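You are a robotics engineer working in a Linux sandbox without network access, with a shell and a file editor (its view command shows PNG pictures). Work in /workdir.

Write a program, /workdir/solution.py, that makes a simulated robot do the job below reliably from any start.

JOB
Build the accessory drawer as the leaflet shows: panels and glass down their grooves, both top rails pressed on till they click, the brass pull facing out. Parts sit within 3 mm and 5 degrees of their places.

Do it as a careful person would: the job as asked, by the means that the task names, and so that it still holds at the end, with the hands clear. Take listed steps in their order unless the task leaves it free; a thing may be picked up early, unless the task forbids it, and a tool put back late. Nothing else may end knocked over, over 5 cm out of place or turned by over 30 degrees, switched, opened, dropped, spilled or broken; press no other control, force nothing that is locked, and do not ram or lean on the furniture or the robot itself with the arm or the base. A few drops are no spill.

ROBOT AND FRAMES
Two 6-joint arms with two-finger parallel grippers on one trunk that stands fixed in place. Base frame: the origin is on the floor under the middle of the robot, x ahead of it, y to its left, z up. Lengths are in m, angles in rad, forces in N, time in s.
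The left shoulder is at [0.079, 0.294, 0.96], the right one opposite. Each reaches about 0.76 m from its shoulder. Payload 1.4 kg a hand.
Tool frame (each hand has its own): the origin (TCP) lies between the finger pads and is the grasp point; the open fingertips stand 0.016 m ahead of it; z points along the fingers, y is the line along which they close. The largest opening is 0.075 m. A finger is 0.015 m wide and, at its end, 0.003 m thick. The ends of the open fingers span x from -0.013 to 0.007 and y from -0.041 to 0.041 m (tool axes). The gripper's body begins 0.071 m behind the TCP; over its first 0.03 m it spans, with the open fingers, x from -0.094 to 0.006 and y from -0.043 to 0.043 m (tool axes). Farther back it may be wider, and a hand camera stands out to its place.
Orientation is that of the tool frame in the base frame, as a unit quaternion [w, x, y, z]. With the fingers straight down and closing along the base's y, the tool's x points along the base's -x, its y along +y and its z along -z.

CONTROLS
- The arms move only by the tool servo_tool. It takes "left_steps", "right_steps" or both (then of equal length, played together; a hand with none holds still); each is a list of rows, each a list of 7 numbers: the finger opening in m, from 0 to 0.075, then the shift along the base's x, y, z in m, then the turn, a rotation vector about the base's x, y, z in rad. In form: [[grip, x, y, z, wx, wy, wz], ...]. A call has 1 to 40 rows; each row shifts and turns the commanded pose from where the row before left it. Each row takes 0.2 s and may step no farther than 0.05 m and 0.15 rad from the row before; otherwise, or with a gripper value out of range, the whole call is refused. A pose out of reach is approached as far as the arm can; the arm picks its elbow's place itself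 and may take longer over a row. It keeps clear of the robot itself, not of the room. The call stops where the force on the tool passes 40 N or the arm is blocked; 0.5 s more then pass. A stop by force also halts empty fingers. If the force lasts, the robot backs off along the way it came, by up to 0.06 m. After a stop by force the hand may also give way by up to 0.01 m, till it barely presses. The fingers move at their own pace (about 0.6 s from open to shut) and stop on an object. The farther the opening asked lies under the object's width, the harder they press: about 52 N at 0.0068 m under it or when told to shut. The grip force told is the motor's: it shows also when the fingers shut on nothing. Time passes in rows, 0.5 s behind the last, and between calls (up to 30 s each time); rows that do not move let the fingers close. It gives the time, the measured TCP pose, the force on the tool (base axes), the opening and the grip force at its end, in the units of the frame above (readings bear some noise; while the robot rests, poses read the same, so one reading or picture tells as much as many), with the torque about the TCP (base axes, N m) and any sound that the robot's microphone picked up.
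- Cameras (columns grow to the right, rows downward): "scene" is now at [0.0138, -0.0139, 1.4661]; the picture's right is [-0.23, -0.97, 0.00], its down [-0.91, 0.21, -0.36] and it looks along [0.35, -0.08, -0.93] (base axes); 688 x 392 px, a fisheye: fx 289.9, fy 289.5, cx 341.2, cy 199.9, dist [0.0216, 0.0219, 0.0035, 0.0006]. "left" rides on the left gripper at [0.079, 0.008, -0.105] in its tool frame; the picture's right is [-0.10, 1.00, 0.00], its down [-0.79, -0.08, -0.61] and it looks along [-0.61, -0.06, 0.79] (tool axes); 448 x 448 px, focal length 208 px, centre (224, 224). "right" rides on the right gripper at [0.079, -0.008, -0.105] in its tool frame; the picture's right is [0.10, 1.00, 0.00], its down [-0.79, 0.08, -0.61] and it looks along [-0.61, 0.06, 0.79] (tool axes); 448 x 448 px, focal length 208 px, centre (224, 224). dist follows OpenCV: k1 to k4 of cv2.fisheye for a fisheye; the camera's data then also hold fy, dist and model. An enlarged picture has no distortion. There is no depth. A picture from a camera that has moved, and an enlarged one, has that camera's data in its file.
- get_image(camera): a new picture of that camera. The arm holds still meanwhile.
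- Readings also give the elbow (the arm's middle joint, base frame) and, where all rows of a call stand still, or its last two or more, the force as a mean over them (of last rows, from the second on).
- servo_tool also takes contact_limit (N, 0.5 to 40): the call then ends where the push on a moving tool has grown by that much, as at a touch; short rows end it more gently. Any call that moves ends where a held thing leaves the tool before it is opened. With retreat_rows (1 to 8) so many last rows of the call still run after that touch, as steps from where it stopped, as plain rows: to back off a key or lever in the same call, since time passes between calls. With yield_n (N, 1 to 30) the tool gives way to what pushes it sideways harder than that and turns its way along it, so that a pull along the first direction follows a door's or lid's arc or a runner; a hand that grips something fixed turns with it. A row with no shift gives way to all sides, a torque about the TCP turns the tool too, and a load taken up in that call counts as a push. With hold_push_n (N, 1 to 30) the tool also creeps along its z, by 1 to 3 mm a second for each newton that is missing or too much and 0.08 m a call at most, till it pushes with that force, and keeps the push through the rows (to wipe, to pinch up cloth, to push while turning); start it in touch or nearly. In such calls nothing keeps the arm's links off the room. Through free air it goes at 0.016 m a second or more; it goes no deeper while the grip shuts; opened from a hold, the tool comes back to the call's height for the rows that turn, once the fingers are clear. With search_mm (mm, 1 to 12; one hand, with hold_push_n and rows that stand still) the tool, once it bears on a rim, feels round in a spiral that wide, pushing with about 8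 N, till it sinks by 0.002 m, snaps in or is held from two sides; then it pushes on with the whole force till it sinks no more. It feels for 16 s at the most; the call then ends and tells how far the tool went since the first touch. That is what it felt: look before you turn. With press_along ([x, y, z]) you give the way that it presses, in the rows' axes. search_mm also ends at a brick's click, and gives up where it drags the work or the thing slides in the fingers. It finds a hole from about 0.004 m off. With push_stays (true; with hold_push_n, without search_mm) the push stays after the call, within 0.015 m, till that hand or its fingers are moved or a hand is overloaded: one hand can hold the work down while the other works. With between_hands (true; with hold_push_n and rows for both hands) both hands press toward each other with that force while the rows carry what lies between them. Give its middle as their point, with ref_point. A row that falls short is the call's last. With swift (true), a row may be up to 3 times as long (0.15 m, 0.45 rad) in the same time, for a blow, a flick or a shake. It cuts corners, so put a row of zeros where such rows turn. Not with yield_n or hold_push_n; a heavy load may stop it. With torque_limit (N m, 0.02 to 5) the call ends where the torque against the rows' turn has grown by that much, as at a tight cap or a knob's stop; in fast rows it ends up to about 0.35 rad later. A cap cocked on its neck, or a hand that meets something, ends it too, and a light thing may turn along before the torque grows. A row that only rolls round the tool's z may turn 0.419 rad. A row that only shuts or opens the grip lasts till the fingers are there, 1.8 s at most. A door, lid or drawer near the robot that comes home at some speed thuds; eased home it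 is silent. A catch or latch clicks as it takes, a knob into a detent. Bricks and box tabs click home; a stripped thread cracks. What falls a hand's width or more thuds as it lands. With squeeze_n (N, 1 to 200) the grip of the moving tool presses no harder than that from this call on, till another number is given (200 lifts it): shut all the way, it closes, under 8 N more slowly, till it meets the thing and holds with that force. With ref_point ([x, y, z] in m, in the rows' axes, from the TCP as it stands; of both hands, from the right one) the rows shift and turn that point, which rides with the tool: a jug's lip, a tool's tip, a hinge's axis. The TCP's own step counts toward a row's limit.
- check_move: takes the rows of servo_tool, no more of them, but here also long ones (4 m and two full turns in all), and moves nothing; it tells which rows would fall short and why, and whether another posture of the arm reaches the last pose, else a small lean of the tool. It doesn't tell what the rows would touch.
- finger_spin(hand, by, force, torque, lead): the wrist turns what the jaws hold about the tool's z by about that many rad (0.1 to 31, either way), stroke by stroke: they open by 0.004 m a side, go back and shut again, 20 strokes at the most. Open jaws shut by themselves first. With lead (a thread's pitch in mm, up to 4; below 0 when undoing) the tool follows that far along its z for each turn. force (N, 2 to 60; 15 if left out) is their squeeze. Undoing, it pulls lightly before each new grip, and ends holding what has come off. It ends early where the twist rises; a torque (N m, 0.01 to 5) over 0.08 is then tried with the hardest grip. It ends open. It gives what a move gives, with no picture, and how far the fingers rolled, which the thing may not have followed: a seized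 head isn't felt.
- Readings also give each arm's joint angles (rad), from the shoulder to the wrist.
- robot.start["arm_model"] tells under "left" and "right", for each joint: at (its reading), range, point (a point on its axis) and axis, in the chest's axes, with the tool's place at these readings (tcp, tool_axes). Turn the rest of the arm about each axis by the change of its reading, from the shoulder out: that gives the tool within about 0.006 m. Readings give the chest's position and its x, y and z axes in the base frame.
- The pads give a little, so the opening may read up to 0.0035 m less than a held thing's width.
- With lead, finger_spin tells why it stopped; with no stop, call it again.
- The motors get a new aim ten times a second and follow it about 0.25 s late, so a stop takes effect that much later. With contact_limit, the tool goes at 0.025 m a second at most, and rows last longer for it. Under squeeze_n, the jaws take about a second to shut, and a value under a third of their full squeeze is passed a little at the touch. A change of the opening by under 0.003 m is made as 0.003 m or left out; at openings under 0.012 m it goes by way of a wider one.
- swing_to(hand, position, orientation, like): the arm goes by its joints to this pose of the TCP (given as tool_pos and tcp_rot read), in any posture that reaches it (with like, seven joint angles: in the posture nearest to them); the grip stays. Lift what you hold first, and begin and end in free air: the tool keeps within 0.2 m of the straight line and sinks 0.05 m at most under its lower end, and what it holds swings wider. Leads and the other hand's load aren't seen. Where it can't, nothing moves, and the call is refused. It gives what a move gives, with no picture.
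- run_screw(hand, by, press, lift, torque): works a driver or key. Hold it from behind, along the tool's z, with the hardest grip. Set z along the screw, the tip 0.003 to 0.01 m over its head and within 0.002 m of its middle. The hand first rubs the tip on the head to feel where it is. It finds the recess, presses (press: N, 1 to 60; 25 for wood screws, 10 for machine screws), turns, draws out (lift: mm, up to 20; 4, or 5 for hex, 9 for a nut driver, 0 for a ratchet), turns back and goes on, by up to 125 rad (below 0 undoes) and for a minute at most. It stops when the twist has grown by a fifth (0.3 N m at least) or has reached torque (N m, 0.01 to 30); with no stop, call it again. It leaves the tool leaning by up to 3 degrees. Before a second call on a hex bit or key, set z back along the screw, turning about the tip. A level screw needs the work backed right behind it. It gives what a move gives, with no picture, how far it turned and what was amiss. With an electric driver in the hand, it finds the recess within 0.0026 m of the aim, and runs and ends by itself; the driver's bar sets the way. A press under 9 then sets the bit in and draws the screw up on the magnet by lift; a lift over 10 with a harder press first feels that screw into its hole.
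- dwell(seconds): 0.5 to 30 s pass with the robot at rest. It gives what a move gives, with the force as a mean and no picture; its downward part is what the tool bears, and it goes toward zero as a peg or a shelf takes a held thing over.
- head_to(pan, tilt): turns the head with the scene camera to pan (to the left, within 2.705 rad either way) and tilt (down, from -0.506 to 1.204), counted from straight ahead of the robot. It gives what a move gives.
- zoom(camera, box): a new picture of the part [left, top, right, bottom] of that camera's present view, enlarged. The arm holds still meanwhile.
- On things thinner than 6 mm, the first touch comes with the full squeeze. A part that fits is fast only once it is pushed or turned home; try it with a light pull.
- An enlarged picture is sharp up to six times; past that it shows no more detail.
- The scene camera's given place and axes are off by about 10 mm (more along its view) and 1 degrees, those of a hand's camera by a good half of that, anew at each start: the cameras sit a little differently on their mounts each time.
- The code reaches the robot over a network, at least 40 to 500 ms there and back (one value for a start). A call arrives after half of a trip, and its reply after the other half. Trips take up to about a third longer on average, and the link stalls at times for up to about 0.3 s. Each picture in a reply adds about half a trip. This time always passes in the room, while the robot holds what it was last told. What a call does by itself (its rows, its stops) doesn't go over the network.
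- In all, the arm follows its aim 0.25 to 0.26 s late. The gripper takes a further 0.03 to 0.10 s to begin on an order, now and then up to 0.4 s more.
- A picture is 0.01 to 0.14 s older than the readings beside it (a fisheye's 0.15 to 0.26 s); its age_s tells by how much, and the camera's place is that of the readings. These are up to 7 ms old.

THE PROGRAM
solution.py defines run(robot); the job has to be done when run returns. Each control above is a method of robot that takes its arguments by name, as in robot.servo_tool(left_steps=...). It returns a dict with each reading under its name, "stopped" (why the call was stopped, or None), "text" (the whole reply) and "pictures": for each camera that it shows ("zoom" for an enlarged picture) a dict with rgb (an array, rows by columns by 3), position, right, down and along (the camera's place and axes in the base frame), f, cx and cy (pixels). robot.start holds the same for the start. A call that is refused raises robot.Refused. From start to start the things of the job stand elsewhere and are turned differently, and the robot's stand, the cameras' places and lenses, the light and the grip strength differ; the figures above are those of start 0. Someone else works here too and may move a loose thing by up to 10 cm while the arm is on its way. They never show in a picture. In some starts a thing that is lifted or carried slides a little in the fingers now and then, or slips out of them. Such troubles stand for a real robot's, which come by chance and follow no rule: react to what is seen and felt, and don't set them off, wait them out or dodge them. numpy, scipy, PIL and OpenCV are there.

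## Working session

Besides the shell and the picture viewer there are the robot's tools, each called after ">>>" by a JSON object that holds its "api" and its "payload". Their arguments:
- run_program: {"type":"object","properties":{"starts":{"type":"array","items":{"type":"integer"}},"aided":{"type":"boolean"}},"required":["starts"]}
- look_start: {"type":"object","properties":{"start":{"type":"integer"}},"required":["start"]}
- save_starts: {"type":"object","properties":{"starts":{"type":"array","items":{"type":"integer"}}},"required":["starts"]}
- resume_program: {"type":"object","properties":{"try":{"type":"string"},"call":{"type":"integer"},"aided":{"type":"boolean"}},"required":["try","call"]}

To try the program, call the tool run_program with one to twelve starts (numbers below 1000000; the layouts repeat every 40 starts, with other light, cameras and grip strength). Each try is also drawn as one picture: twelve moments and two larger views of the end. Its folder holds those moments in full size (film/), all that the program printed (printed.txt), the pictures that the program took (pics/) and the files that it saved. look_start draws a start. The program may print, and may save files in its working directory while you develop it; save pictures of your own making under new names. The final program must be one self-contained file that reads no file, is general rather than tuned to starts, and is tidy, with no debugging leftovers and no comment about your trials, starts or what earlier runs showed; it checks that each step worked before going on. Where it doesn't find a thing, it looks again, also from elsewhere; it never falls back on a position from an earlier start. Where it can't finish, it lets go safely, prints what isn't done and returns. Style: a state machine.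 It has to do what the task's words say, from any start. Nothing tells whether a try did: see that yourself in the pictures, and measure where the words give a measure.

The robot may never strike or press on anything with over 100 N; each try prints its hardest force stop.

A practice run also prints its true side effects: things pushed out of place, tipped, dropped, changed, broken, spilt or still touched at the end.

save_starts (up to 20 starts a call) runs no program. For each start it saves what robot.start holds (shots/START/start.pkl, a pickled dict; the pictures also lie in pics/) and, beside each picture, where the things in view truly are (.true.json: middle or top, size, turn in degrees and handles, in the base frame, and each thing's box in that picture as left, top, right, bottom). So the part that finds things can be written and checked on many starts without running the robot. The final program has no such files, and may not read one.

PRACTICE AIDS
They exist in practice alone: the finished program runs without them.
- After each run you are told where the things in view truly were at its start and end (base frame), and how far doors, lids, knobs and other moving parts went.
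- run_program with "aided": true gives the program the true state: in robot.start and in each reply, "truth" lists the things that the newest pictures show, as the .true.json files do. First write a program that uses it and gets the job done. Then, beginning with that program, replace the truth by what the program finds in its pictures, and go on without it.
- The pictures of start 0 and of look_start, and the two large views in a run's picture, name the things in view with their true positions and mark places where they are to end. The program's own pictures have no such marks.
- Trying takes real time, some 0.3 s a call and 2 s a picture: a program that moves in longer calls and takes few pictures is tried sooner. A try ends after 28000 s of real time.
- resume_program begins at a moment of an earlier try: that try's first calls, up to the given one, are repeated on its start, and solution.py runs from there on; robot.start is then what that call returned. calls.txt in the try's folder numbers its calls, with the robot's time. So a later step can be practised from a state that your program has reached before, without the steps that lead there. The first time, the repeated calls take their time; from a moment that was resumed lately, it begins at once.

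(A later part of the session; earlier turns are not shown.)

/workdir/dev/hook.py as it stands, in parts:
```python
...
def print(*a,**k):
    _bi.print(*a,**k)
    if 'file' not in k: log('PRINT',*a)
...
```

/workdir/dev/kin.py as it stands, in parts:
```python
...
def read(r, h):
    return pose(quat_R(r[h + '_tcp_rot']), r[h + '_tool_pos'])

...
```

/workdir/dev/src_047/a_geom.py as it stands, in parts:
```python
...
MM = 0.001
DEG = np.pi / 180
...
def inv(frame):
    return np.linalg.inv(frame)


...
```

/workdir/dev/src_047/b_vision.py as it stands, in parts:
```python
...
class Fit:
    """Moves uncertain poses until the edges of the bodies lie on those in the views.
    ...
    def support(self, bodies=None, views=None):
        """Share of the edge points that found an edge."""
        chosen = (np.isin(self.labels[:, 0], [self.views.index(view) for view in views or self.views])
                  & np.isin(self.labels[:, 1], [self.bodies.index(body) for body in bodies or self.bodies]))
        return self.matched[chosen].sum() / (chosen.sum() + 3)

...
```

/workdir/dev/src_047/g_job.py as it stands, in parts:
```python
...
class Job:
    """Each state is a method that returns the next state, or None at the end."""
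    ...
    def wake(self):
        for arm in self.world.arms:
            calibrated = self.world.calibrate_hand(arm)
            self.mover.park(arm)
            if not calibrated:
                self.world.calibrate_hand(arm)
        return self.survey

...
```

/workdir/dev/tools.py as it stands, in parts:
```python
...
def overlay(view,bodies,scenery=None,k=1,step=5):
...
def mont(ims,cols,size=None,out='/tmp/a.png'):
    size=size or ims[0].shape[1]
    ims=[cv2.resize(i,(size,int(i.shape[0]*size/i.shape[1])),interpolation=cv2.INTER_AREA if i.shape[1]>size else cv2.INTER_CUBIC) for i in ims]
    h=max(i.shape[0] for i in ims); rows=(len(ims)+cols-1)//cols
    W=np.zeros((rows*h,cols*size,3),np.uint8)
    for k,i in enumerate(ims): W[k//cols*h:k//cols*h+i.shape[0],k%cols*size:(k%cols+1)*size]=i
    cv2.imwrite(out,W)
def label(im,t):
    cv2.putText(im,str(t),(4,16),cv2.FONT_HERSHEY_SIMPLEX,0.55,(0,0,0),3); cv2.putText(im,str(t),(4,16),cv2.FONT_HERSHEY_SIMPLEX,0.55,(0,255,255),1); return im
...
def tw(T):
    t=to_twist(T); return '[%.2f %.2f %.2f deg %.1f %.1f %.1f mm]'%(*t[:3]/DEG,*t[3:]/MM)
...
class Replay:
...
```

View /tmp/a.png

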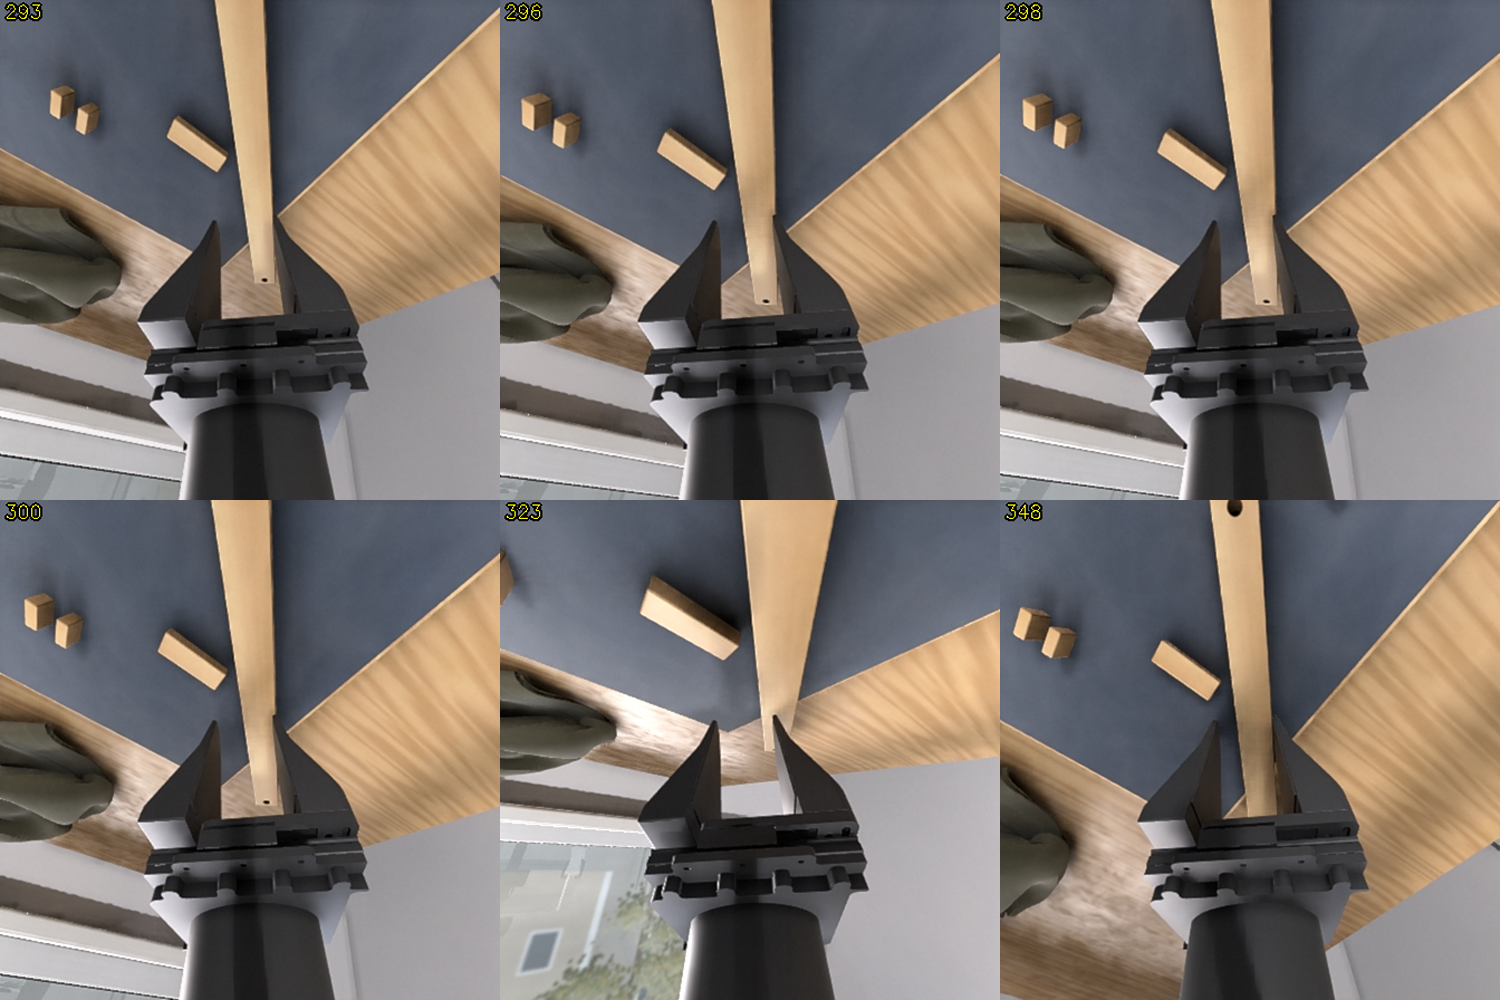

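View /workdir/runs/047_start177/film.png

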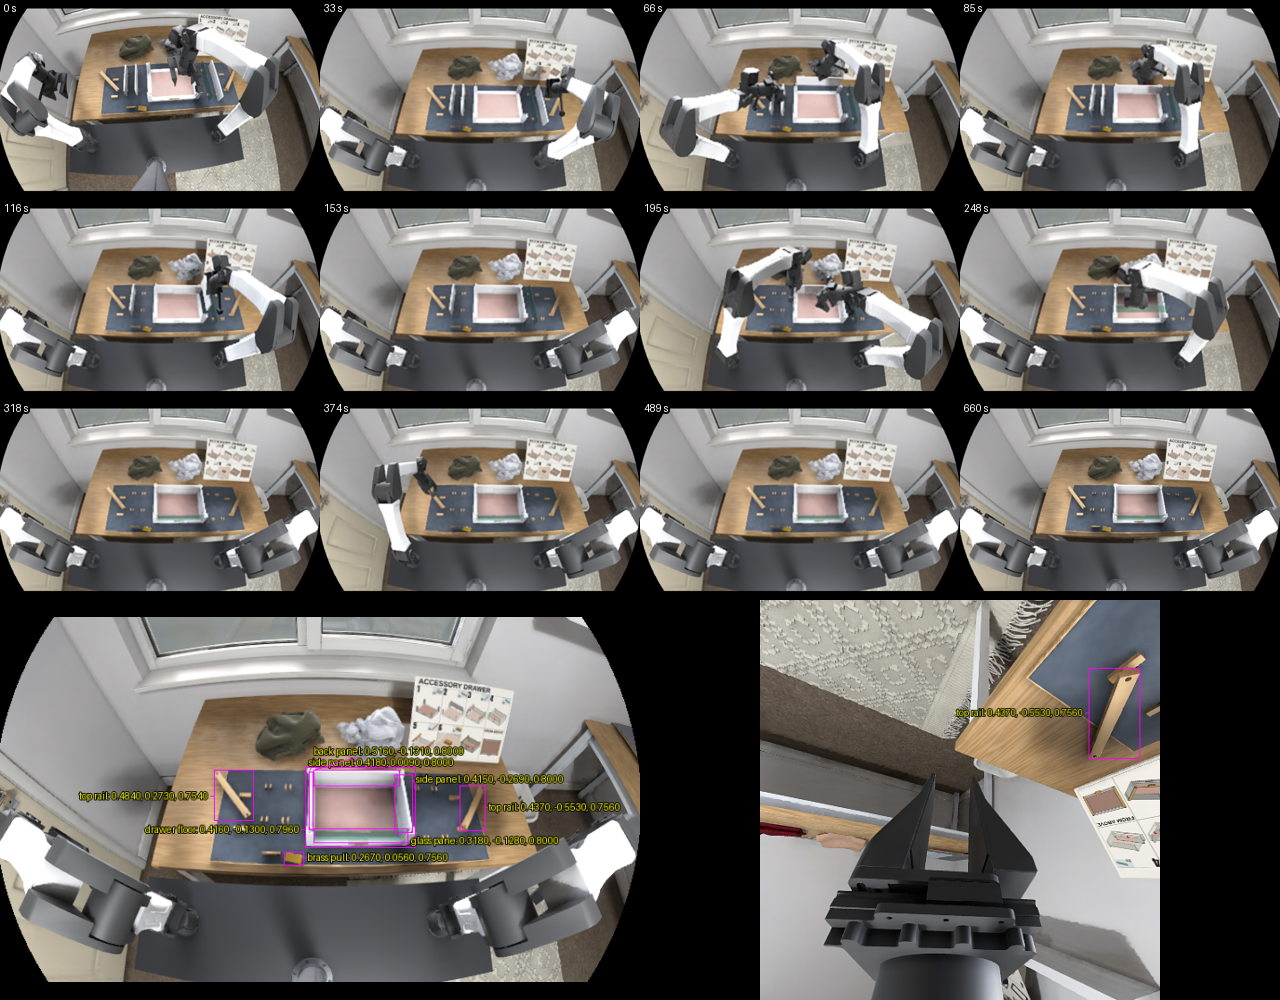

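```bash
cd /workdir && export OMP_NUM_THREADS=1 && grep -n "" runs/047_start177/dbg.txt | sed -n '1,30p;165,223p' | cut -c1-170; cat dev/hook.py | head -60; cat dev/replay.py | head -40
```

```text
1:0 0s WAKE
2:5 8s SURVEY
3:   9 best drawer floor 0.88 (416.9 -124.5 748.0 | y-90.5 p-0.0 r0.0)
4:   10 best back panel 0.98 (414.7 -405.2 783.8 | y-0.5 p-0.2 r-0.2)
5:   11 best first side panel 0.97 (449.7 90.9 783.6 | y-0.5 p0.0 r-0.1)
6:   12 best second side panel 0.97 (450.3 156.1 783.6 | y-0.5 p0.1 r-0.0)
7:   13 best glass pane 0.95 (415.4 -340.2 783.6 | y-0.6 p-0.1 r-0.4)
8:   17 best drawer floor 0.71 (416.8 -124.0 748.0 | y-90.6 p-0.0 r0.0)
9:   17 best drawer floor 0.66 (416.8 -124.0 748.0 | y89.4 p0.0 r-0.0)
10:17 9s LOOK_ROUND
11:   20 best drawer floor 0.91 (416.9 -124.4 748.0 | y-90.5 p-0.0 r0.0)
12:   21 best back panel 0.98 (414.5 -404.9 783.8 | y-0.5 p-0.3 r-0.2)
13:   22 best first side panel 0.97 (449.7 90.7 783.6 | y-0.5 p0.0 r-0.0)
14:   23 best second side panel 0.97 (450.3 156.0 783.6 | y-0.5 p0.1 r0.0)
15:   24 best glass pane 0.95 (415.6 -339.8 783.5 | y-0.7 p-0.1 r-0.4)
16:   25 best first top rail 0.92 (480.4 281.5 754.1 | y41.4 p-0.2 r-0.2)
17:   26 best second top rail 0.96 (438.2 -548.8 755.1 | y140.3 p-3.9 r-4.0)
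18:   27 best brass pull 0.79 (268.8 61.2 754.6 | y-103.5 p-2.6 r16.1)
19:   27 best brass pull 0.79 (268.9 61.2 754.3 | y-103.6 p-2.8 r16.3)
20:27 9s PLAN
21:TASK back panel right to drawer floor take (-7.5 0.0 22.9 | y180.0 p28.0 r180.0) goal (0.0 99.0 51.6 | y180.0 p0.0 r0.0) ()
22:27 9s APPROACH
23:   29 obs r[0.9 -3.5 -4.7|-1.2 -1.2 -9.9] M 88 T 91 d[-0.1 0.0 -0.1|-0.2 0.2 0.0]
24:30 36s DESCEND
25:   32 obs r[0.5 -3.6 -4.8|-0.9 0.5 -8.5] M 85 T 98 d[-0.0 0.0 -0.1|-0.0 0.0 0.0]
26:   34 obs r[0.4 -3.7 -4.9|-1.6 0.3 -7.6] M 82 T 98 d[0.0 0.0 0.1|-0.0 -0.1 0.0]
27:34 40s GRASP
28:   grip 0.0076
29:35 42s LIFT
30:   38 obs r[0.4 -3.6 -4.9|-0.9 0.3 -7.5] M 86/89 T 95/98 d[-0.1 0.0 0.1|0.2 -0.1 0.0]
165:209 248s WATCH
166:   lookout (469.7 65.4 934.8 | y80.0 p63.0 r180.0)
167:   212 obs l[-1.4 0.2 0.0|7.0 2.2 -22.2] M 84
168:212 259s ALIGN
169:   215 obs l[-1.5 0.1 0.0|7.1 1.7 -22.7] M 91/82/81 T 93/82/92 d[0.0 -0.4 0.1|-0.1 -0.3 -0.7]
170:      OFF [  1.1  -2.5 105.    1.1  -2.1 106.2] roll -0.0 lead [ 0.  0. -0.] inhand [0.1 -0.6 0.0|0.2 -0.3 3.0]
171:   219 obs l[-1.5 -0.1 0.1|7.3 1.6 -23.1] M 92/89/80 T 90/88/94 d[-0.1 0.1 -0.1|-0.6 -0.3 0.0]
172:      OFF [ 1.7 -0.5 79.8  1.7  0.1 80.6] roll -0.2 lead [ 0. -2. -3.] inhand [-0.0 -0.5 -0.0|-0.4 -0.6 3.0]
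173:   223 obs l[-1.5 -0.1 0.1|7.3 1.9 -23.4] M 91/88/81 T 91/87/92 d[0.0 0.1 -0.0|0.5 0.1 -0.3]
174:      OFF [ 1.1  0.6 75.3  1.1  0.9 75.9] roll -0.1 lead [ 1. -3. -3.] inhand [0.0 -0.4 -0.0|0.1 -0.5 2.7]
175:223 264s ENTER
176:   227 obs l[-1.4 -0.1 0.1|7.4 1.8 -23.2] M 91/91/90 T 89/84/94 d[-0.2 -0.1 0.1|0.1 0.2 0.4]
177:      OFF [ 0.3 -0.1 61.1  0.3  0.3 61.2] roll -0.4 lead [ 0. -2. -3.] inhand [-0.2 -0.5 0.0|0.1 -0.2 3.1]
178:227 266s LOWER
179:   231 obs l[-1.4 -0.1 0.0|7.5 1.7 -23.1] M 90/93/78 T 89/78/74 d[-0.3 -0.1 0.1|0.0 -0.1 -0.5]
180:      OFF [ 0.  -0.5  0.   0.   0.   0.2] roll -0.3 lead [-0. -2. -7.] inhand [-0.1 -0.6 0.2|-0.1 0.2 2.6]
181:231 270s RELEASE
182:   grip 0.0277
183:234 275s CHECK
184:   237 obs l[-1.4 -0.1 0.0|7.5 1.7 -23.0] M 91/93/77 T 89/90/80 d[-0.2 -0.1 0.0|0.0 -0.4 -1.3]
185:      OFF [ 0.  -0.6  0.   0.  -0.5  0.1] roll -0.2 lead [0. 0. 0.] inhand [0.1 -0.7 -0.2|-0.3 0.9 -54.1]
186:237 275s LOOK_ROUND
187:   242 best drawer floor 0.90 (416.9 -124.2 748.0 | y-90.5 p-0.0 r0.0)
188:   243 best first top rail 0.93 (479.9 280.2 755.4 | y41.4 p-0.1 r-7.4)
189:   244 best second top rail 0.96 (437.3 -547.3 757.0 | y140.2 p-4.1 r-3.8)
190:   245 best brass pull 0.80 (269.2 61.2 753.8 | y-103.5 p-2.4 r17.5)
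191:   245 best brass pull 0.85 (269.3 61.2 753.6 | y76.4 p2.5 r-17.6)
192:245 288s PLAN
193:TASK first top rail left to drawer floor take (-1.9 0.0 12.4 | y180.0 p7.0 r180.0) goal (-139.0 0.0 94.0 | y90.0 p0.0 r0.0) ()
194:245 288s APPROACH
195:   247 obs l[0.8 -1.6 -1.0|-1.1 8.8 -18.7] M 91 T 97 d[-0.4 -0.2 -0.2|0.0 0.9 0.3]
196:248 302s DESCEND
197:   250 obs l[0.8 -1.6 -0.9|-0.6 8.1 -18.6] M 88 T 94 d[0.0 0.0 -0.0|-0.0 0.1 -0.2]
198:   252 obs l[0.9 -1.6 -1.0|-1.1 8.2 -19.6] M 91 T 94 d[0.3 -0.1 -0.1|0.0 -0.2 -0.3]
199:   254 obs l[1.0 -1.6 -0.9|-1.4 8.1 -21.1] M 91 T 93 d[0.2 -0.0 -0.0|0.0 -0.2 -0.0]
200:PRINT descend: the left hand is held up
201:254 308s RECOVER
202:   grip 0.0369
203:257 314s LOOK_ROUND
204:   261 best drawer floor 0.90 (416.9 -124.2 748.0 | y-90.5 p-0.0 r0.0)
205:   262 best first top rail 0.93 (480.5 280.4 755.1 | y41.4 p-0.1 r-7.4)
206:   263 best first top rail 0.93 (480.1 281.0 754.8 | y41.4 p-0.2 r0.0)
207:   264 best first top rail 0.67 (470.7 273.0 757.0 | y40.3 p8.3 r-1.3)
208:   265 best first top rail 0.61 (410.0 525.9 757.1 | y-0.2 p-0.5 r35.2)
209:   266 best first top rail 0.64 (233.8 -313.0 753.0 | y92.4 p-9.0 r-5.3)
210:   267 best second top rail 0.96 (437.3 -547.3 757.0 | y140.1 p-4.1 r-3.8)
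211:   268 best brass pull 0.80 (268.0 60.7 757.3 | y76.0 p3.7 r-17.4)
212:   268 best brass pull 0.79 (268.1 60.7 757.0 | y76.0 p3.8 r-17.4)
213:268 318s PLAN
214:TASK first top rail left to drawer floor take (37.5 0.0 12.7 | y180.0 p28.0 r180.0) goal (-139.0 0.0 94.0 | y90.0 p0.0 r0.0) ()
215:268 318s APPROACH
216:   270 obs l[0.6 -1.1 -1.5|-1.0 8.5 -18.6] M 98 T 92 d[-0.0 0.2 -0.1|-0.1 0.7 0.8]
217:271 336s DESCEND
218:   273 obs l[0.4 -1.0 -1.5|-0.6 7.4 -18.7] M 96 T 97 d[0.5 -0.2 0.1|0.1 0.2 -0.7]
219:   275 obsm l[0.4 -1.2 -1.3|-1.7 7.6 -19.0] M 96 T 49 d[0.1 0.2 0.6|-0.0 -0.3 0.2]
220:   277 obsm l[0.3 -1.4 -1.5|-3.5 8.2 -19.4] M 97 T 50 d[-0.3 0.0 -0.3|-0.1 0.7 -0.2]
221:PRINT descend: the left hand is held up
222:277 344s RECOVER
223:   grip 0.0369
np.set_printoptions(precision=2,suppress=True,linewidth=170)
import functools as _ft
def _wrap(cls,name,after=None,before=None):
    f=getattr(cls,name)
    @_ft.wraps(f)
    def g(s,*a,**k):
        if before: before(s,*a,**k)
        r=f(s,*a,**k)
        if after: after(s,r,*a,**k)
        return r
    setattr(cls,name,g)
def _nm(b): return getattr(b,'name','board')
_fits=[]
_wrap(World,'fit',lambda w,r,*a: _fits.append(r))
def _obs(w,shows,views,marks,thing=None,doubts=None):
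    arms=[a for a in w.arms if any(v.camera is a.camera for v in views)]
    k=int(np.argmax([f.support()-0.04*i for i,f in enumerate(_fits)])); fit=w._last=_fits[k]
    sup=lambda bs:'/'.join('%02.0f'%(100*fit.support(bs,[v])) for v in views)
    log('  ',w.robot.n,'obs'+['','nW','mwX'][len(_fits)-1][k:k+1],' '.join(a.name[0]+tw(inv(a.tool)@a.hand.world) for a in arms),'M',sup(marks),*(['T',sup([thing]),'d'+tw(inv(thing.prior)@thing.local)] if thing else []))
_wrap(World,'observe',_obs,lambda *a: _fits.clear())
_wrap(World,'best_pose',lambda w,r,b,fr,d,v: log('  ',w.robot.n,'best',_nm(b),'%.2f'%r,show(b.world)),lambda *a: _fits.clear())
_wrap(World,'listen',lambda w,r,rd: log('  ',w.robot.n,'HEARD',rd['heard']) if rd.get('heard') else None)
def _task(p,t):
    if t: log(type(t).__name__.upper().replace('TRANSFER','TASK'),t.thing.name,t.arm.name,'to',t.base and _nm(t.base),'take',show(t.take),*([] if t.goal is None else ['goal',show(t.goal if t.goal.ndim==2 else t.goal[-1]),t.goal.shape[:-2]]))
_wrap(Job,'approach',None,lambda j: (log(j.robot.n,'%.0fs'%j.robot.t,'APPROACH'), j.task.giver and (_task(0,j.task),log('   meeting',show(j.task.thing.world)))))
_wrap(Planner,'next_transfer',_task)
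_wrap(Mover,'can_travel',lambda m,r,a,t: log('   lookout',r and show(t)))
_wrap(Job,'measure',lambda j,r,d=None: log('      OFF',(j.offset/MM).ravel().round(1),'roll %.1f'%(to_twist(inv(j.task.over_goal(0))@j.task.thing.world)[0]/DEG),'lead',((j.task.arm.aim-j.task.arm.tool)[:3,3]/MM).round(0),'inhand',tw(j.task.hold@inv(j.task.arm.hand.world)@j.task.thing.world)))
_wrap(Mover,'set_grip',lambda m,r,a,o: log('   grip',a.opening))
_wrap(Mover,'press',lambda m,r,a,f: log('   push',f,a.force,show(a.tool),show(a.aim)))
_wrap(Arm,'update',lambda a,r,rd: setattr(a,'force',np.array(rd[a.name+'_contact_force'])))
for _n,_f in list(vars(Job).items()):
    if callable(_f) and _f.__code__.co_argcount==1 and _n not in ('run','check_load') and not hasattr(_f,'__wrapped__'):
        _wrap(Job,_n,None,lambda j,_n=_n: log(j.robot.n,'%.0fs'%j.robot.t,_n.upper()))
import builtins as _bi
def print(*a,**k):
    _bi.print(*a,**k)
    if 'file' not in k: log('PRINT',*a)
def run(robot):
    global JOB
    JOB=Job(Recorder(robot))
    try: JOB.run()
    except Exception:
        import traceback; log(traceback.format_exc()); print('CRASH',traceback.format_exc()[-300:])
# usage: replay.py rundir cols size n1 n2 ... [cur] [v] -> overlays of the fits that ended at these calls
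exec(open('/workdir/dev/tools.py').read())
d=sys.argv[1]; cur='cur' in sys.argv; verbose='v' in sys.argv
cols,size=int(sys.argv[2]),int(sys.argv[3]); NS=[int(a) for a in sys.argv[4:] if a.isdigit()]
src=open('/workdir/solution.py' if cur else d+'/solution.py').read()
exec(compile(src,'solution.py','exec'))
R=Replay(d); Recorder=lambda r:r
log=(lambda *a: _bi.print(*a) if R.n>=min(NS)-3 else None) if verbose else (lambda *a:None)
IM={}
def draw(w,*a):
    if R.n in NS:
        f=_fits[-1]; IM[R.n]=[label(overlay(v,f.bodies,f.scenery,k=size/v.size[0],step=8),R.n) for v in f.views]
_wrap(World,'observe',draw); _wrap(World,'best_pose',draw)
R.log=R.log[:max(NS)+1]
try: run(R)
except EndOfLog as e: _bi.print('end',e)
mont([i for n in NS for i in IM.get(n,[])],cols,size)
```

```bash
cd /workdir && sed -n 204,530p src/d_world.py
```

```text
class World:
    """Takes pictures, and keeps the poses of the hands and of all things up to date."""
    AREA = ((0.16, 0.8), (-0.8, 0.65))

    def __init__(self, robot):
        self.robot = robot
        self.arms = [Arm(name, robot.start) for name in HANDS]
        self.head = Body()
        self.board = Body(board_shape())
        self.drawer = Drawer()
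        self.parts = drawer_parts()
        self.glass = self.parts[3]
        self.table = Body(table_shape())
        self.trunk = Body(trunk_shape())
        self.backdrop = Body(backdrop_shape(), self.board)
        self.clicks = 0

    @property
    def things(self):
        return [self.board, self.drawer] + [part for part in self.parts if part.found]

    @property
    def to_do(self):
        return [part for part in self.parts if not part.done]

    def other(self, arm):
        return self.arms[1 - self.arms.index(arm)]

    def obstacles(self, *apart):
        return [self.table, self.trunk, self.backdrop] + [t for t in self.things if not any(t.rides_on(b) for b in apart)]

    def free_seats(self, part):
        return [seat for seat in part.seats
                if not any(other.done and near(other.local, seat, 360, 10) for other in self.parts)]

    def listen(self, reply):
        self.clicks += any(word in str(reply.get('heard')) for word in ('snap', 'click'))
        return reply

    def update(self, reading):
        self.listen(reading)
        for arm in self.arms:
            arm.update(reading)

    # pictures

    def zoom(self, name, box):
        return self.listen(self.robot.zoom(camera=name, box=[int(v) for v in box]))['pictures']['zoom']

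    def close_view(self, points, arm=None):
        """An enlarged picture of these points, from the head or from a hand."""
        name, camera = (arm.name, arm.camera) if arm else ('scene', self.head)
        lens = self.robot.start['pictures'][name]
        size = np.array(lens['rgb'].shape[1::-1])
        pixels = np.clip(to_pixels(lens, apply(inv(camera.world), points)), 0, size)
        low, high = pixels.min(0), pixels.max(0)
        half = int(np.clip((high - low).max() / 2 + 6, 40, size.min() / 2))
        middle = np.clip((low + high) // 2, half, size - half)
        return View(self.zoom(name, np.r_[middle - half, middle + half]), camera)

    def hand_views(self, arm, thing=None):
        """The hand camera's picture, and an enlarged one if they are meant to show the small pull."""
        views = [View(self.listen(self.robot.get_image(camera=arm.name))['pictures'][arm.name], arm.camera)]
        if isinstance(thing, Pull):
            views.append(self.close_view(apply(thing.world, 1.8 * thing.shape.box), arm))
        return views

    def overview(self):
        return [View(self.zoom('scene', (x, 100, x + 175, 275)), self.head) for x in (130, 260, 390)]

    # fitting

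    def fit(self, views, bodies, unknowns):
        return Fit(views, bodies, unknowns, sum((arm.bodies for arm in self.arms), self.things + [self.trunk]))

    def best_pose(self, body, frames, doubt, views):
        """Fit the body from each of these poses and keep the best, in doubt the first; returns its support."""
        results = []
        for enough in (-np.inf, 0.75):
            for frame in frames:
                body.expect(frame, doubt)
                support = self.fit(views, [body], [body]).search(enough).support()
                merit = support + 0.03 * (not results) - 0.1 * (body.world[2, 2] < 0.5)
                results.append((merit, support, frame, (body.local, body.cov)))
            _, support, frame, state = max(results, key=lambda result: result[0])
            frames = [frame] if support < 0.75 else []
        body.expect(*state)
        return support

    def resting_pose(self, part, frames, doubt, views):
        """Fit the part, and slide it along the line of sight until it rests on something; returns its support."""
        support = self.best_pose(part, frames, doubt, views)
        if isinstance(part, Pull) and support < 0.65 and part.colour_suits(views[0]) > 0.7:
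            self.best_pose(part, [part.world] + part.tilted(part.world), doubt, views)
        if part.lookalikes():
            support = self.best_pose(part, [part.world] + part.lookalikes(), doubt / 9, views)
        sight = (part.world - views[0].camera.world)[:3, 3]
        steps = np.arange(-25, 15, 0.25)[:, None] * MM * sight / norm(sight)
        gaps = clearance(part.hull + steps[:, None], self.obstacles(part))
        if isinstance(part, Panel):
            sunk = -MM - clearance(part.hull + steps[:, None], [self.table] + self.marks())
            gaps = np.maximum(sunk, gaps - 6 * MM).clip(0)
        misfit = abs(gaps) + 0.15 * norm(steps)
        part.local = shift(*steps[misfit.argmin()]) @ part.local
        adrift = isinstance(part, Panel) and misfit.min() > 1.5 * MM
        return support * (0.5 if adrift else part.colour_suits(views[0]))

    def observe(self, views, marks, thing=None, doubts=None):
        """Fit the thing, and the hands that took the pictures, against the marks.

        Each has a narrow doubt, and wider ones for when the narrow one explains little.
        Returns how well the thing shows, and how well the marks show to the camera that sees them worst.
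        Less is asked of the head, from which the arms hide much.
        """
        cameras = [view.camera for view in views]
        arms = [arm for arm in self.arms if arm.camera in cameras]
        unknowns = {arm.hand: [arm.hand.cov + times * arm.DRIFT for times in (0, 4, 25)] for arm in arms}
        if self.head in cameras:
            unknowns[self.drawer] = self.drawer.DOUBT / 30, self.drawer.DOUBT / 4
        if thing:
            unknowns[thing] = doubts
        starts, results = [body.local for body in unknowns], []
        for wide, enough in enumerate((0.72, 0.6, 0)):
            for (body, choices), start in zip(unknowns.items(), starts):
                body.expect(start, choices[min(wide, len(choices) - 1)])
            fit = self.fit(views, marks + [thing] * bool(thing and thing not in marks), list(unknowns)).search(0.8 if len(views) > 2 else 0.9)
            by_camera = [fit.support(marks, [view for view in views if view.camera is camera]) + 0.12 * (camera is self.head)
                         for camera in cameras]
            shows = fit.support(thing and [thing]), min(by_camera)
            results.append((fit.support() - 0.04 * wide, shows, [dict(vars(body)) for body in unknowns]))
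            _, shows, states = max(results, key=lambda result: result[0])
            if min(shows) > enough:
                break
        for body, state in zip(unknowns, states):
            vars(body).update(state)
        for arm in arms:
            arm.learn() if shows[1] > 0.45 else arm.predict()
        return shows

    # finding things

    def calibrate_hand(self, arm):
        """Find how the hand's camera sits on its mount, from the outline of the fingers."""
        view = View(self.zoom(arm.name, (110, 130, 340, 360)), arm.camera)
        if Fit([view], arm.fingers, [arm.camera], [arm.hand]).search().support() < 0.7:
            arm.camera.expect(arm.camera.prior, arm.camera.prior_cov)
            return False
        arm.camera.loosen(spread(0.02, 0.1))
        return True

    def find_board(self, views):
        """The board lies level, so it also tells how the head camera sits."""
        self.head.expect(told_pose(views[0].lens), spread(1, [8, 8, 14]))
        plan = Plan(views, BOARD_TOP, self.AREA, 6 * MM)
        mat = tinge(plan.colour, -AMBER), list(product((-410, -370, 370, 410), (-130, 0, 130)))
        for place in plan.find((437.5, 167.5), -AMBER, np.arange(-110, -69) * DEG, 3, *mat):
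            self.head.local = self.head.prior
            self.board.expect(flat_pose(*place), spread([0, 0, 2], [20, 20, 0]))
            if Fit(views, [self.board], [self.head, self.board], []).search().support() > 0.52:
                return True
        return False

    def find_drawer(self, views):
        yaw = yaw_of(self.drawer.world)
        plan = Plan(views, BOARD_TOP + 0.01, self.AREA, 5 * MM)
        frames = [flat_pose(*place) for place in plan.find((150, 110), -DARK, yaw + np.arange(-90, 90, 2) * DEG, 4)]
        return self.best_pose(self.drawer, frames + [self.drawer.world], spread([0, 0, 3], [9, 9, 0]), views) > 0.5

    def tell_front(self):
        """The glass has the narrower grooves."""
        frame = self.drawer.world
        views = [self.close_view(apply(frame, block(x - 15, x + 15, y - 15, y + 15, 0, PIN_TOP) * MM))
                 for x in (-139, 139) for y in (-99, 99)]
        supports = [self.best_pose(self.drawer, [frame @ turn], self.drawer.DOUBT / 80, views) for turn in Part.TURNS]
        self.drawer.local = frame @ Part.TURNS[np.argmax(supports)]
        return np.ptp(supports) > 0.02

    def guesses(self, part, views):
        """Sets of poses in which the part might rest, each with a doubt: as it was or in a seat below, in its rack, elsewhere."""
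        last, half = part.world, part.half_lying
        seats = [seat for seat in self.drawer.world @ self.free_seats(part) if norm((seat - last)[:2, 3]) < 0.015]
        if part.found:
            yield [last] + part.tilted(last) + seats, part.doubt
        if seats:
            yield seats, part.guided_doubt()
        if part.rack is not None:
            rack = self.board.world @ part.rack
            yield part.tilted(rack), part.DOUBT
            yield [rack @ shift(along) for along in (0, 0.02, -0.02)], part.DROPPED
        plan = Plan(views, BOARD_TOP + 2 * half[2], self.AREA, 2.5 * MM)
        standing = [ground.blocks[1:] for ground in (self.board, self.drawer, self.backdrop)]
        others = [other.blocks for other in self.parts if other.found and other is not part]
        plan.blank(views[0].camera.world[:3, 3], np.concatenate(standing + others))
        tint = -DARK if part.shape.tint is None else part.shape.tint
        for place in plan.find(half[:2] / MM, tint, np.arange(0, np.pi, 2 * MM / half[0]), 4, *part.cues(plan)):
            yield part.lying_at(place, last)

    def mere_stripe(self, rail, views):
        """How much speaks against a rail here: edges that run on past its ends, or holes turned aside without a mishap."""
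        beyond = [Body(rail.shape, None, rail.world @ shift(2 * end[0])) for end in rail.ends]
        runs_on = max(self.fit(views, [body], [body]).refine().support() for body in beyond)
        return max(runs_on - 0.4, 0) + 0.15 * (abs(rail.world[2, 2]) < 0.75 and not rail.failures)

    def find_part(self, part, views, arm=None):
        """Look closely at each place where the part might be; places where it was sought in vain count less."""
        part.attach(None)
        best = (-np.inf, part.local)
        for rank, (frames, doubt) in enumerate(self.guesses(part, views)):
            support = self.resting_pose(part, frames, doubt, [self.close_view(apply(frames[0], part.shape.box), arm)])
            if isinstance(part, Rail):
                support -= self.mere_stripe(part, views)
            merit = support - 0.15 * len(part.failures_here()) - 0.04 * rank
            if support > part.SURE and merit > best[0]:
                best = merit, part.local
            if merit > max(part.SURE + 0.1, 0.6) + 0.17 * bool(part.failures):
                break
        part.found, part.local = best[0] > -np.inf, best[1]
        return part.found

    def survey(self):
        """Find the board, the drawer and the panels, which together fix the head camera's place."""
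        views = self.overview()
        if not (self.find_board(views) and self.find_drawer(views)):
            return False
        level = [self.drawer] + [part for part in self.to_do if isinstance(part, Panel) and self.find_part(part, views)]
        for thing in level:
            thing.loosen(spread([0, 0, 0.5], [4, 4, 0]))
        fit = self.fit(views, [self.board] + level, [self.head, self.board] + level).refine()
        return fit.support([self.board]) > 0.58 and (self.parts[0].done or self.tell_front())

    def follow_drawer(self, views):
        drawer, last = self.drawer, self.drawer.local
        if self.best_pose(drawer, [last], drawer.DOUBT, views) > 0.8 or self.find_drawer(views):
            return True
        drawer.local = last
        return False

    def follow_board(self, views):
        self.board.expect(self.board.local, spread([0, 0, 0.2], [1, 1, 0]))
        return self.fit(views, [self.board], [self.board]).refine(1.0).support() > 0.5

    def refresh(self):
        """Follow what has moved, and search for what is missing; returns whether the drawer and the board are seen."""
        views = self.overview()
        if not (self.follow_drawer(views) and self.follow_board(views)):
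            return False
        for part in self.to_do:
            self.find_part(part, views)
        return True

    # looking closely

    def marks(self, thing=None):
        """What stands fast, to place the hands by; the thing looked at counts only if it is held."""
        fast = [self.board, self.drawer] + [part for part in self.parts if part.done]
        return [mark for mark in fast if mark is not thing] + [thing] * bool(thing and thing.parent)

    def locate(self, arm):
        """Place the hand by its own picture; returns how well the marks show."""
        return self.observe(self.hand_views(arm), self.marks())[1]

    def glance(self, arm, thing, doubt):
        """Place the hand and the thing by the hand's own picture; returns how well the thing shows."""
        return self.observe(self.hand_views(arm, thing), self.marks(thing), thing, (doubt, doubt))[0]

    def examine(self, arm, thing):
        """A first look from the hand at the thing that it is to take; returns how well that shows."""
        if thing.parent or isinstance(thing, Panel) and (thing.failures or thing.fallen):
            views = self.hand_views(arm) + [self.close_view(thing.box)]
            shows = self.observe(views, self.marks(thing), thing, (thing.DROPPED / 2, 2 * thing.DROPPED))[0]
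            if thing.lookalikes() and not thing.parent:
                shows = self.best_pose(thing, [thing.world] + thing.lookalikes(), thing.DROPPED / 50, views)
            return shows
        if not isinstance(thing, Pull):
            return self.glance(arm, thing, thing.DOUBT / 2)
        whole, close = self.hand_views(arm, thing)
        self.observe([whole], self.marks())
        return self.resting_pose(thing, [thing.world] + thing.tilted(thing.world), thing.DOUBT, [close])

    def see_load(self, arm):
        """Find how the part lies in the hand; returns how well it and the marks show."""
        part = arm.load
        views = self.hand_views(arm, part) + [self.close_view(np.vstack([part.box, self.drawer.box]))]
        pinched = spread(0.7, 0.6)
        return self.observe(views, self.marks(part), part, [pinched + part.slide_doubt() * k for k in (0.05, 1)])

    def confirm(self, part, arms):
        """Whether the part suits its believed pose better than a reversed or tipped one; each camera judges alone."""
        believed = part.local
        views = [self.close_view(apply(part.world, 1.8 * part.shape.box), arm) for arm in [None] + arms]
        rolls = [0] if part.parent else [0, 20, -20]
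        frames = [believed @ turn @ pose(rot_x(roll * DEG)) for roll, turn in product(rolls, Part.TURNS)]
        votes = [sum(self.best_pose(part, [frame], spread(1.5, 2.5), [view]) for view in views) for frame in frames]
        self.best_pose(part, [frames[np.argmax(votes)]], part.DOUBT / 9, views)
        return near(believed, part.local, 6, 3)

    def place_by_load(self, arm, views):
        """A hand sees its own height badly, so it is first put where other cameras see its load."""
        hand = arm.hand
        seen = self.fit(views, [arm.load], [hand]).search(0.75).support() > 0.6
        hand.expect(hand.local if seen else hand.prior, hand.prior_cov)

    def compare(self, task, watcher, doubt=None):
        """Place the part against its goal, from the head and from a watching hand.

        Without a doubt given, the part is taken to be in its guides. Returns how well all shows.
        """
        part, holder = task.thing, task.thing.parent
        wide = spread(1, 3) + (part.slide_doubt() if holder else 0)
        if doubt is None:
            lifted = to_twist(inv(task.over_goal(0)) @ part.world) * [0, 1, 0, 0, 0, 1]
            part.parent, part.local, doubt = task.base, task.goal @ from_twist(lifted), part.guided_doubt()
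        boxes, marks, views = part.end_boxes(), [task.base], []
        if isinstance(part, Pull):
            boxes, marks = [np.vstack(boxes)] + self.glass.end_boxes(), [task.base, self.glass]
            views = [self.close_view(boxes[0], task.arm)]
            task.arm.loosen(spread(0.3, np.sqrt(doubt[5, 5]) / MM))
        views += [self.close_view(np.vstack(boxes))] + [self.close_view(box, watcher) for box in boxes]
        if isinstance(part, Pull) and part.parent is task.arm.hand and watcher is not task.arm:
            self.place_by_load(task.arm, views[1:3])
        shows = self.observe(views, marks, part, (doubt, wide))
        part.attach(holder)
        return min(shows)
```

```bash
cd /workdir && export OMP_NUM_THREADS=1 && timeout 550 python3 dev/replay.py runs/047_start177 2 750 247 250 252 254 2>&1 | tail -3
```

```text
descend: the left hand is held up
end (255, 'servo_tool')
```

View /tmp/a.png

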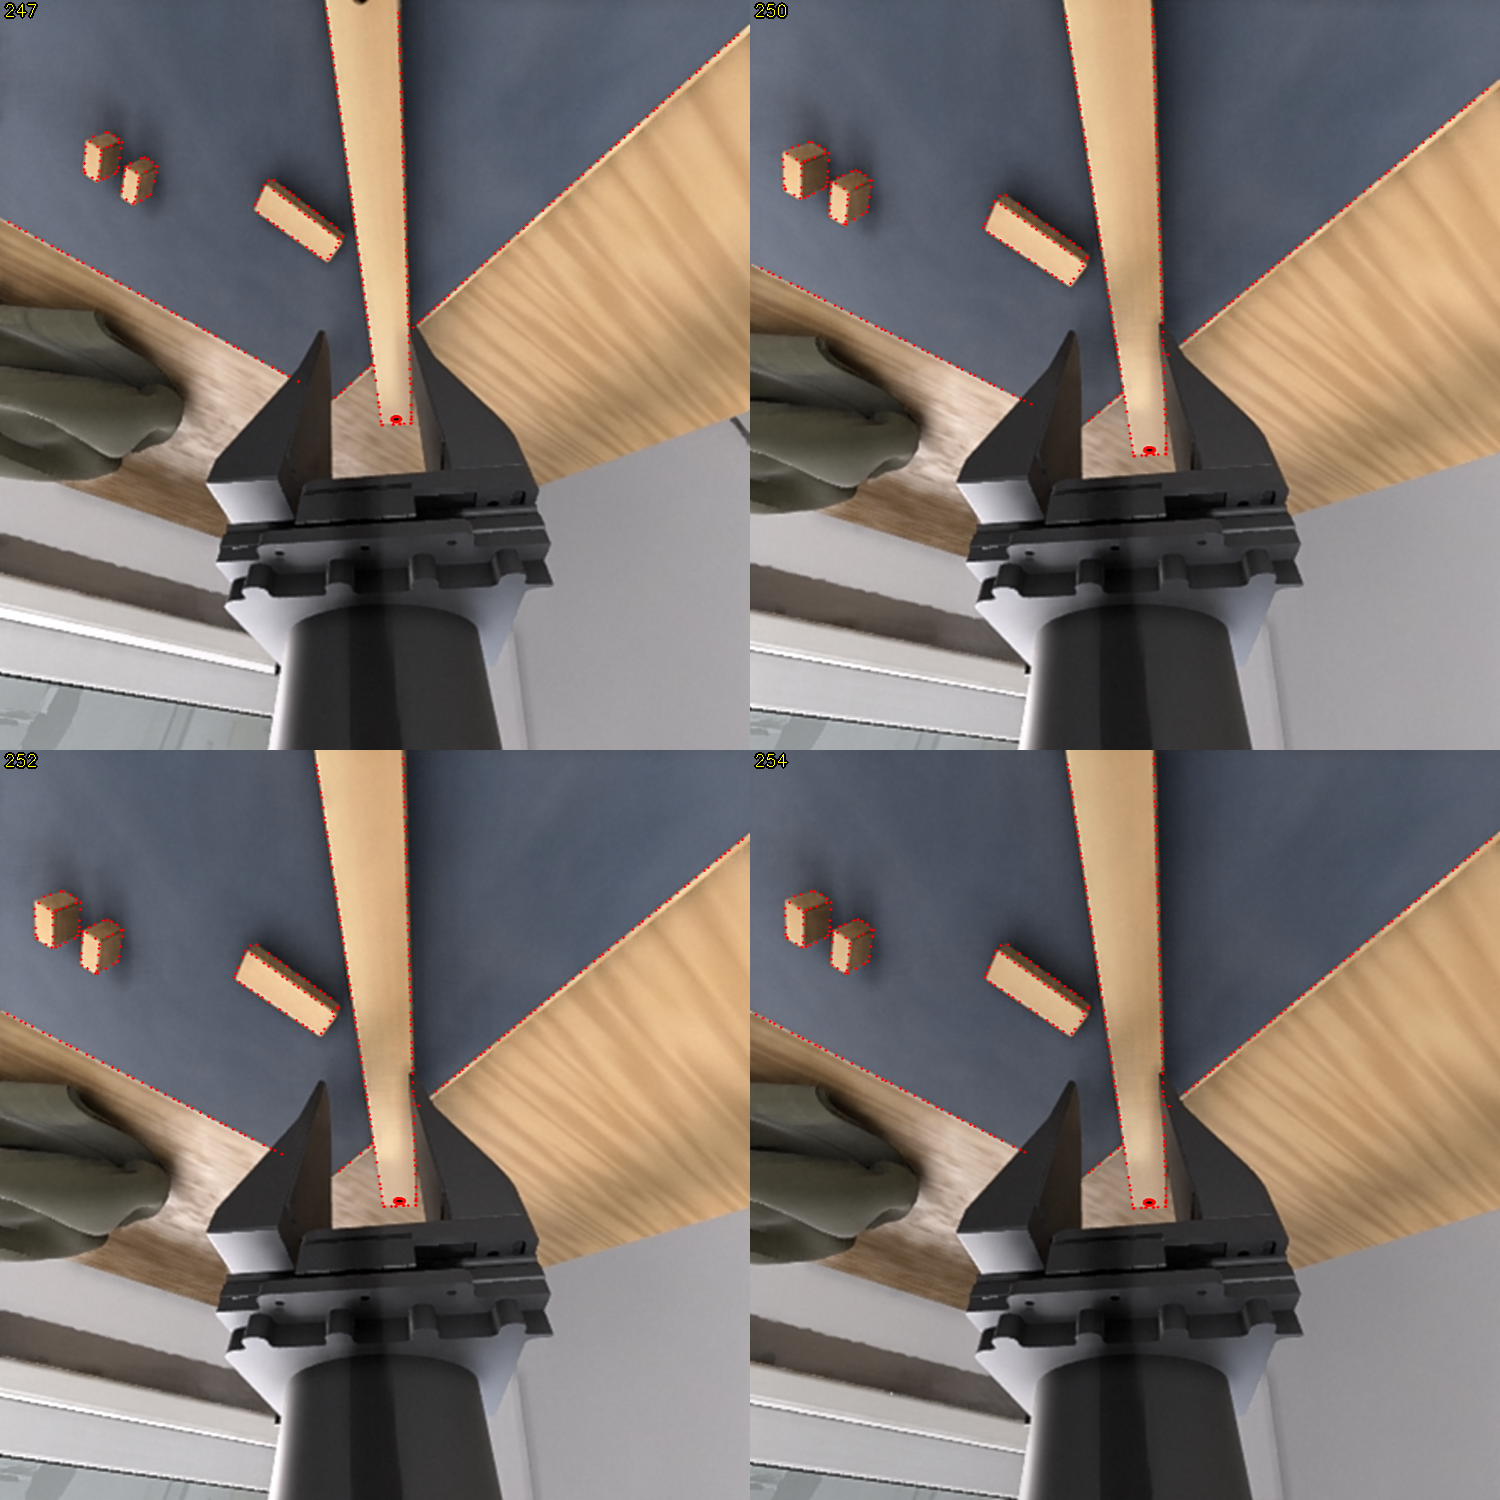

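```bash
cd /workdir && export OMP_NUM_THREADS=1 && cat > dev/calib.py <<'EOF'
# usage: calib.py [cur] rundir... -> replays the hand calibrations, prints results, draws them
exec(open('/workdir/dev/tools.py').read())
ims=[]
for d in [a for a in sys.argv[1:] if a.startswith('runs')]:
    R=Replay(d); J=Job(R); w=J.world
    f0=Fit.search
    def search(s,*a):
        r=f0(s,*a); arm=[a for a in w.arms if a.camera is s.views[0].camera][0]
        print(d,R.n,arm.name,'%.2f'%r.support(),tw(inv(arm.camera.prior)@arm.camera.local),'sd',(np.sqrt(np.diag(arm.camera.cov))/np.r_[[DEG]*3,[MM]*3]).round(1))
        ims.append(label(overlay(s.views[0],arm.fingers,[arm.hand],k=1,step=6),R.n))
        return r
    Fit.search=search
    try: J.wake()
    except EndOfLog as e: print(e)
    Fit.search=f0
mont(ims[:9],3,500)
EOF
python3 dev/calib.py runs/047_start177 runs/047_start176; sed -n 1,201p src/c_arm.py | grep -n "camera\|DRIFT\|def learn\|def predict\|def correction" 
```

```text
runs/047_start177 1 left 0.58 [-0.01 0.03 0.18 deg -0.3 3.4 0.6 mm] sd [0.4 0.4 0.3 1.2 1.  0.9]
runs/047_start177 3 left 0.63 [-0.12 0.08 0.20 deg 0.8 3.7 -3.9 mm] sd [0.4 0.4 0.3 1.2 0.9 0.7]
runs/047_start177 4 right 0.91 [-0.05 0.20 -0.14 deg 5.0 3.0 -0.2 mm] sd [0.3 0.4 0.2 1.1 0.7 0.4]
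runs/047_start176 1 left 0.96 [0.19 -0.28 -0.22 deg -3.0 -0.3 8.0 mm] sd [0.4 0.4 0.2 1.1 0.8 0.3]
runs/047_start176 3 right 0.95 [0.15 0.13 -0.06 deg 1.3 5.9 2.4 mm] sd [0.3 0.4 0.2 1.1 0.7 0.4]
7:    DRIFT = spread(0.7, 2.0)
16:        self.camera = Body(Shape([block(-12, 12, -12, 12, -26, -2)], coarse=12), self.hand)
17:        self.camera.expect(inv(self.told(start)) @ told_pose(self.lens), spread(0.5, [4, 4, 8]))
21:        self.bodies = [self.hand, self.camera] + self.fingers + self.links
24:                                       np.diag(spread([0.2, 0.2, 0.8], [7, 7, 1.5])), np.diag(spread(1.5, 3)), np.diag(self.DRIFT)])
120:    def correction(self, tool):
134:        self.error_cov[18:, 18:] += self.DRIFT * (1.001 - kept[-1] ** 2)
141:    def predict(self):
149:    def learn(self):
157:        self.loosen(0.02 * self.DRIFT)
162:                         + [self.hand.shape.hull, apply(self.camera.local, self.camera.shape.hull)])
173:        return ([hand] + [Body(body.shape, hand, body.local) for body in [self.camera] + self.fingers]
```

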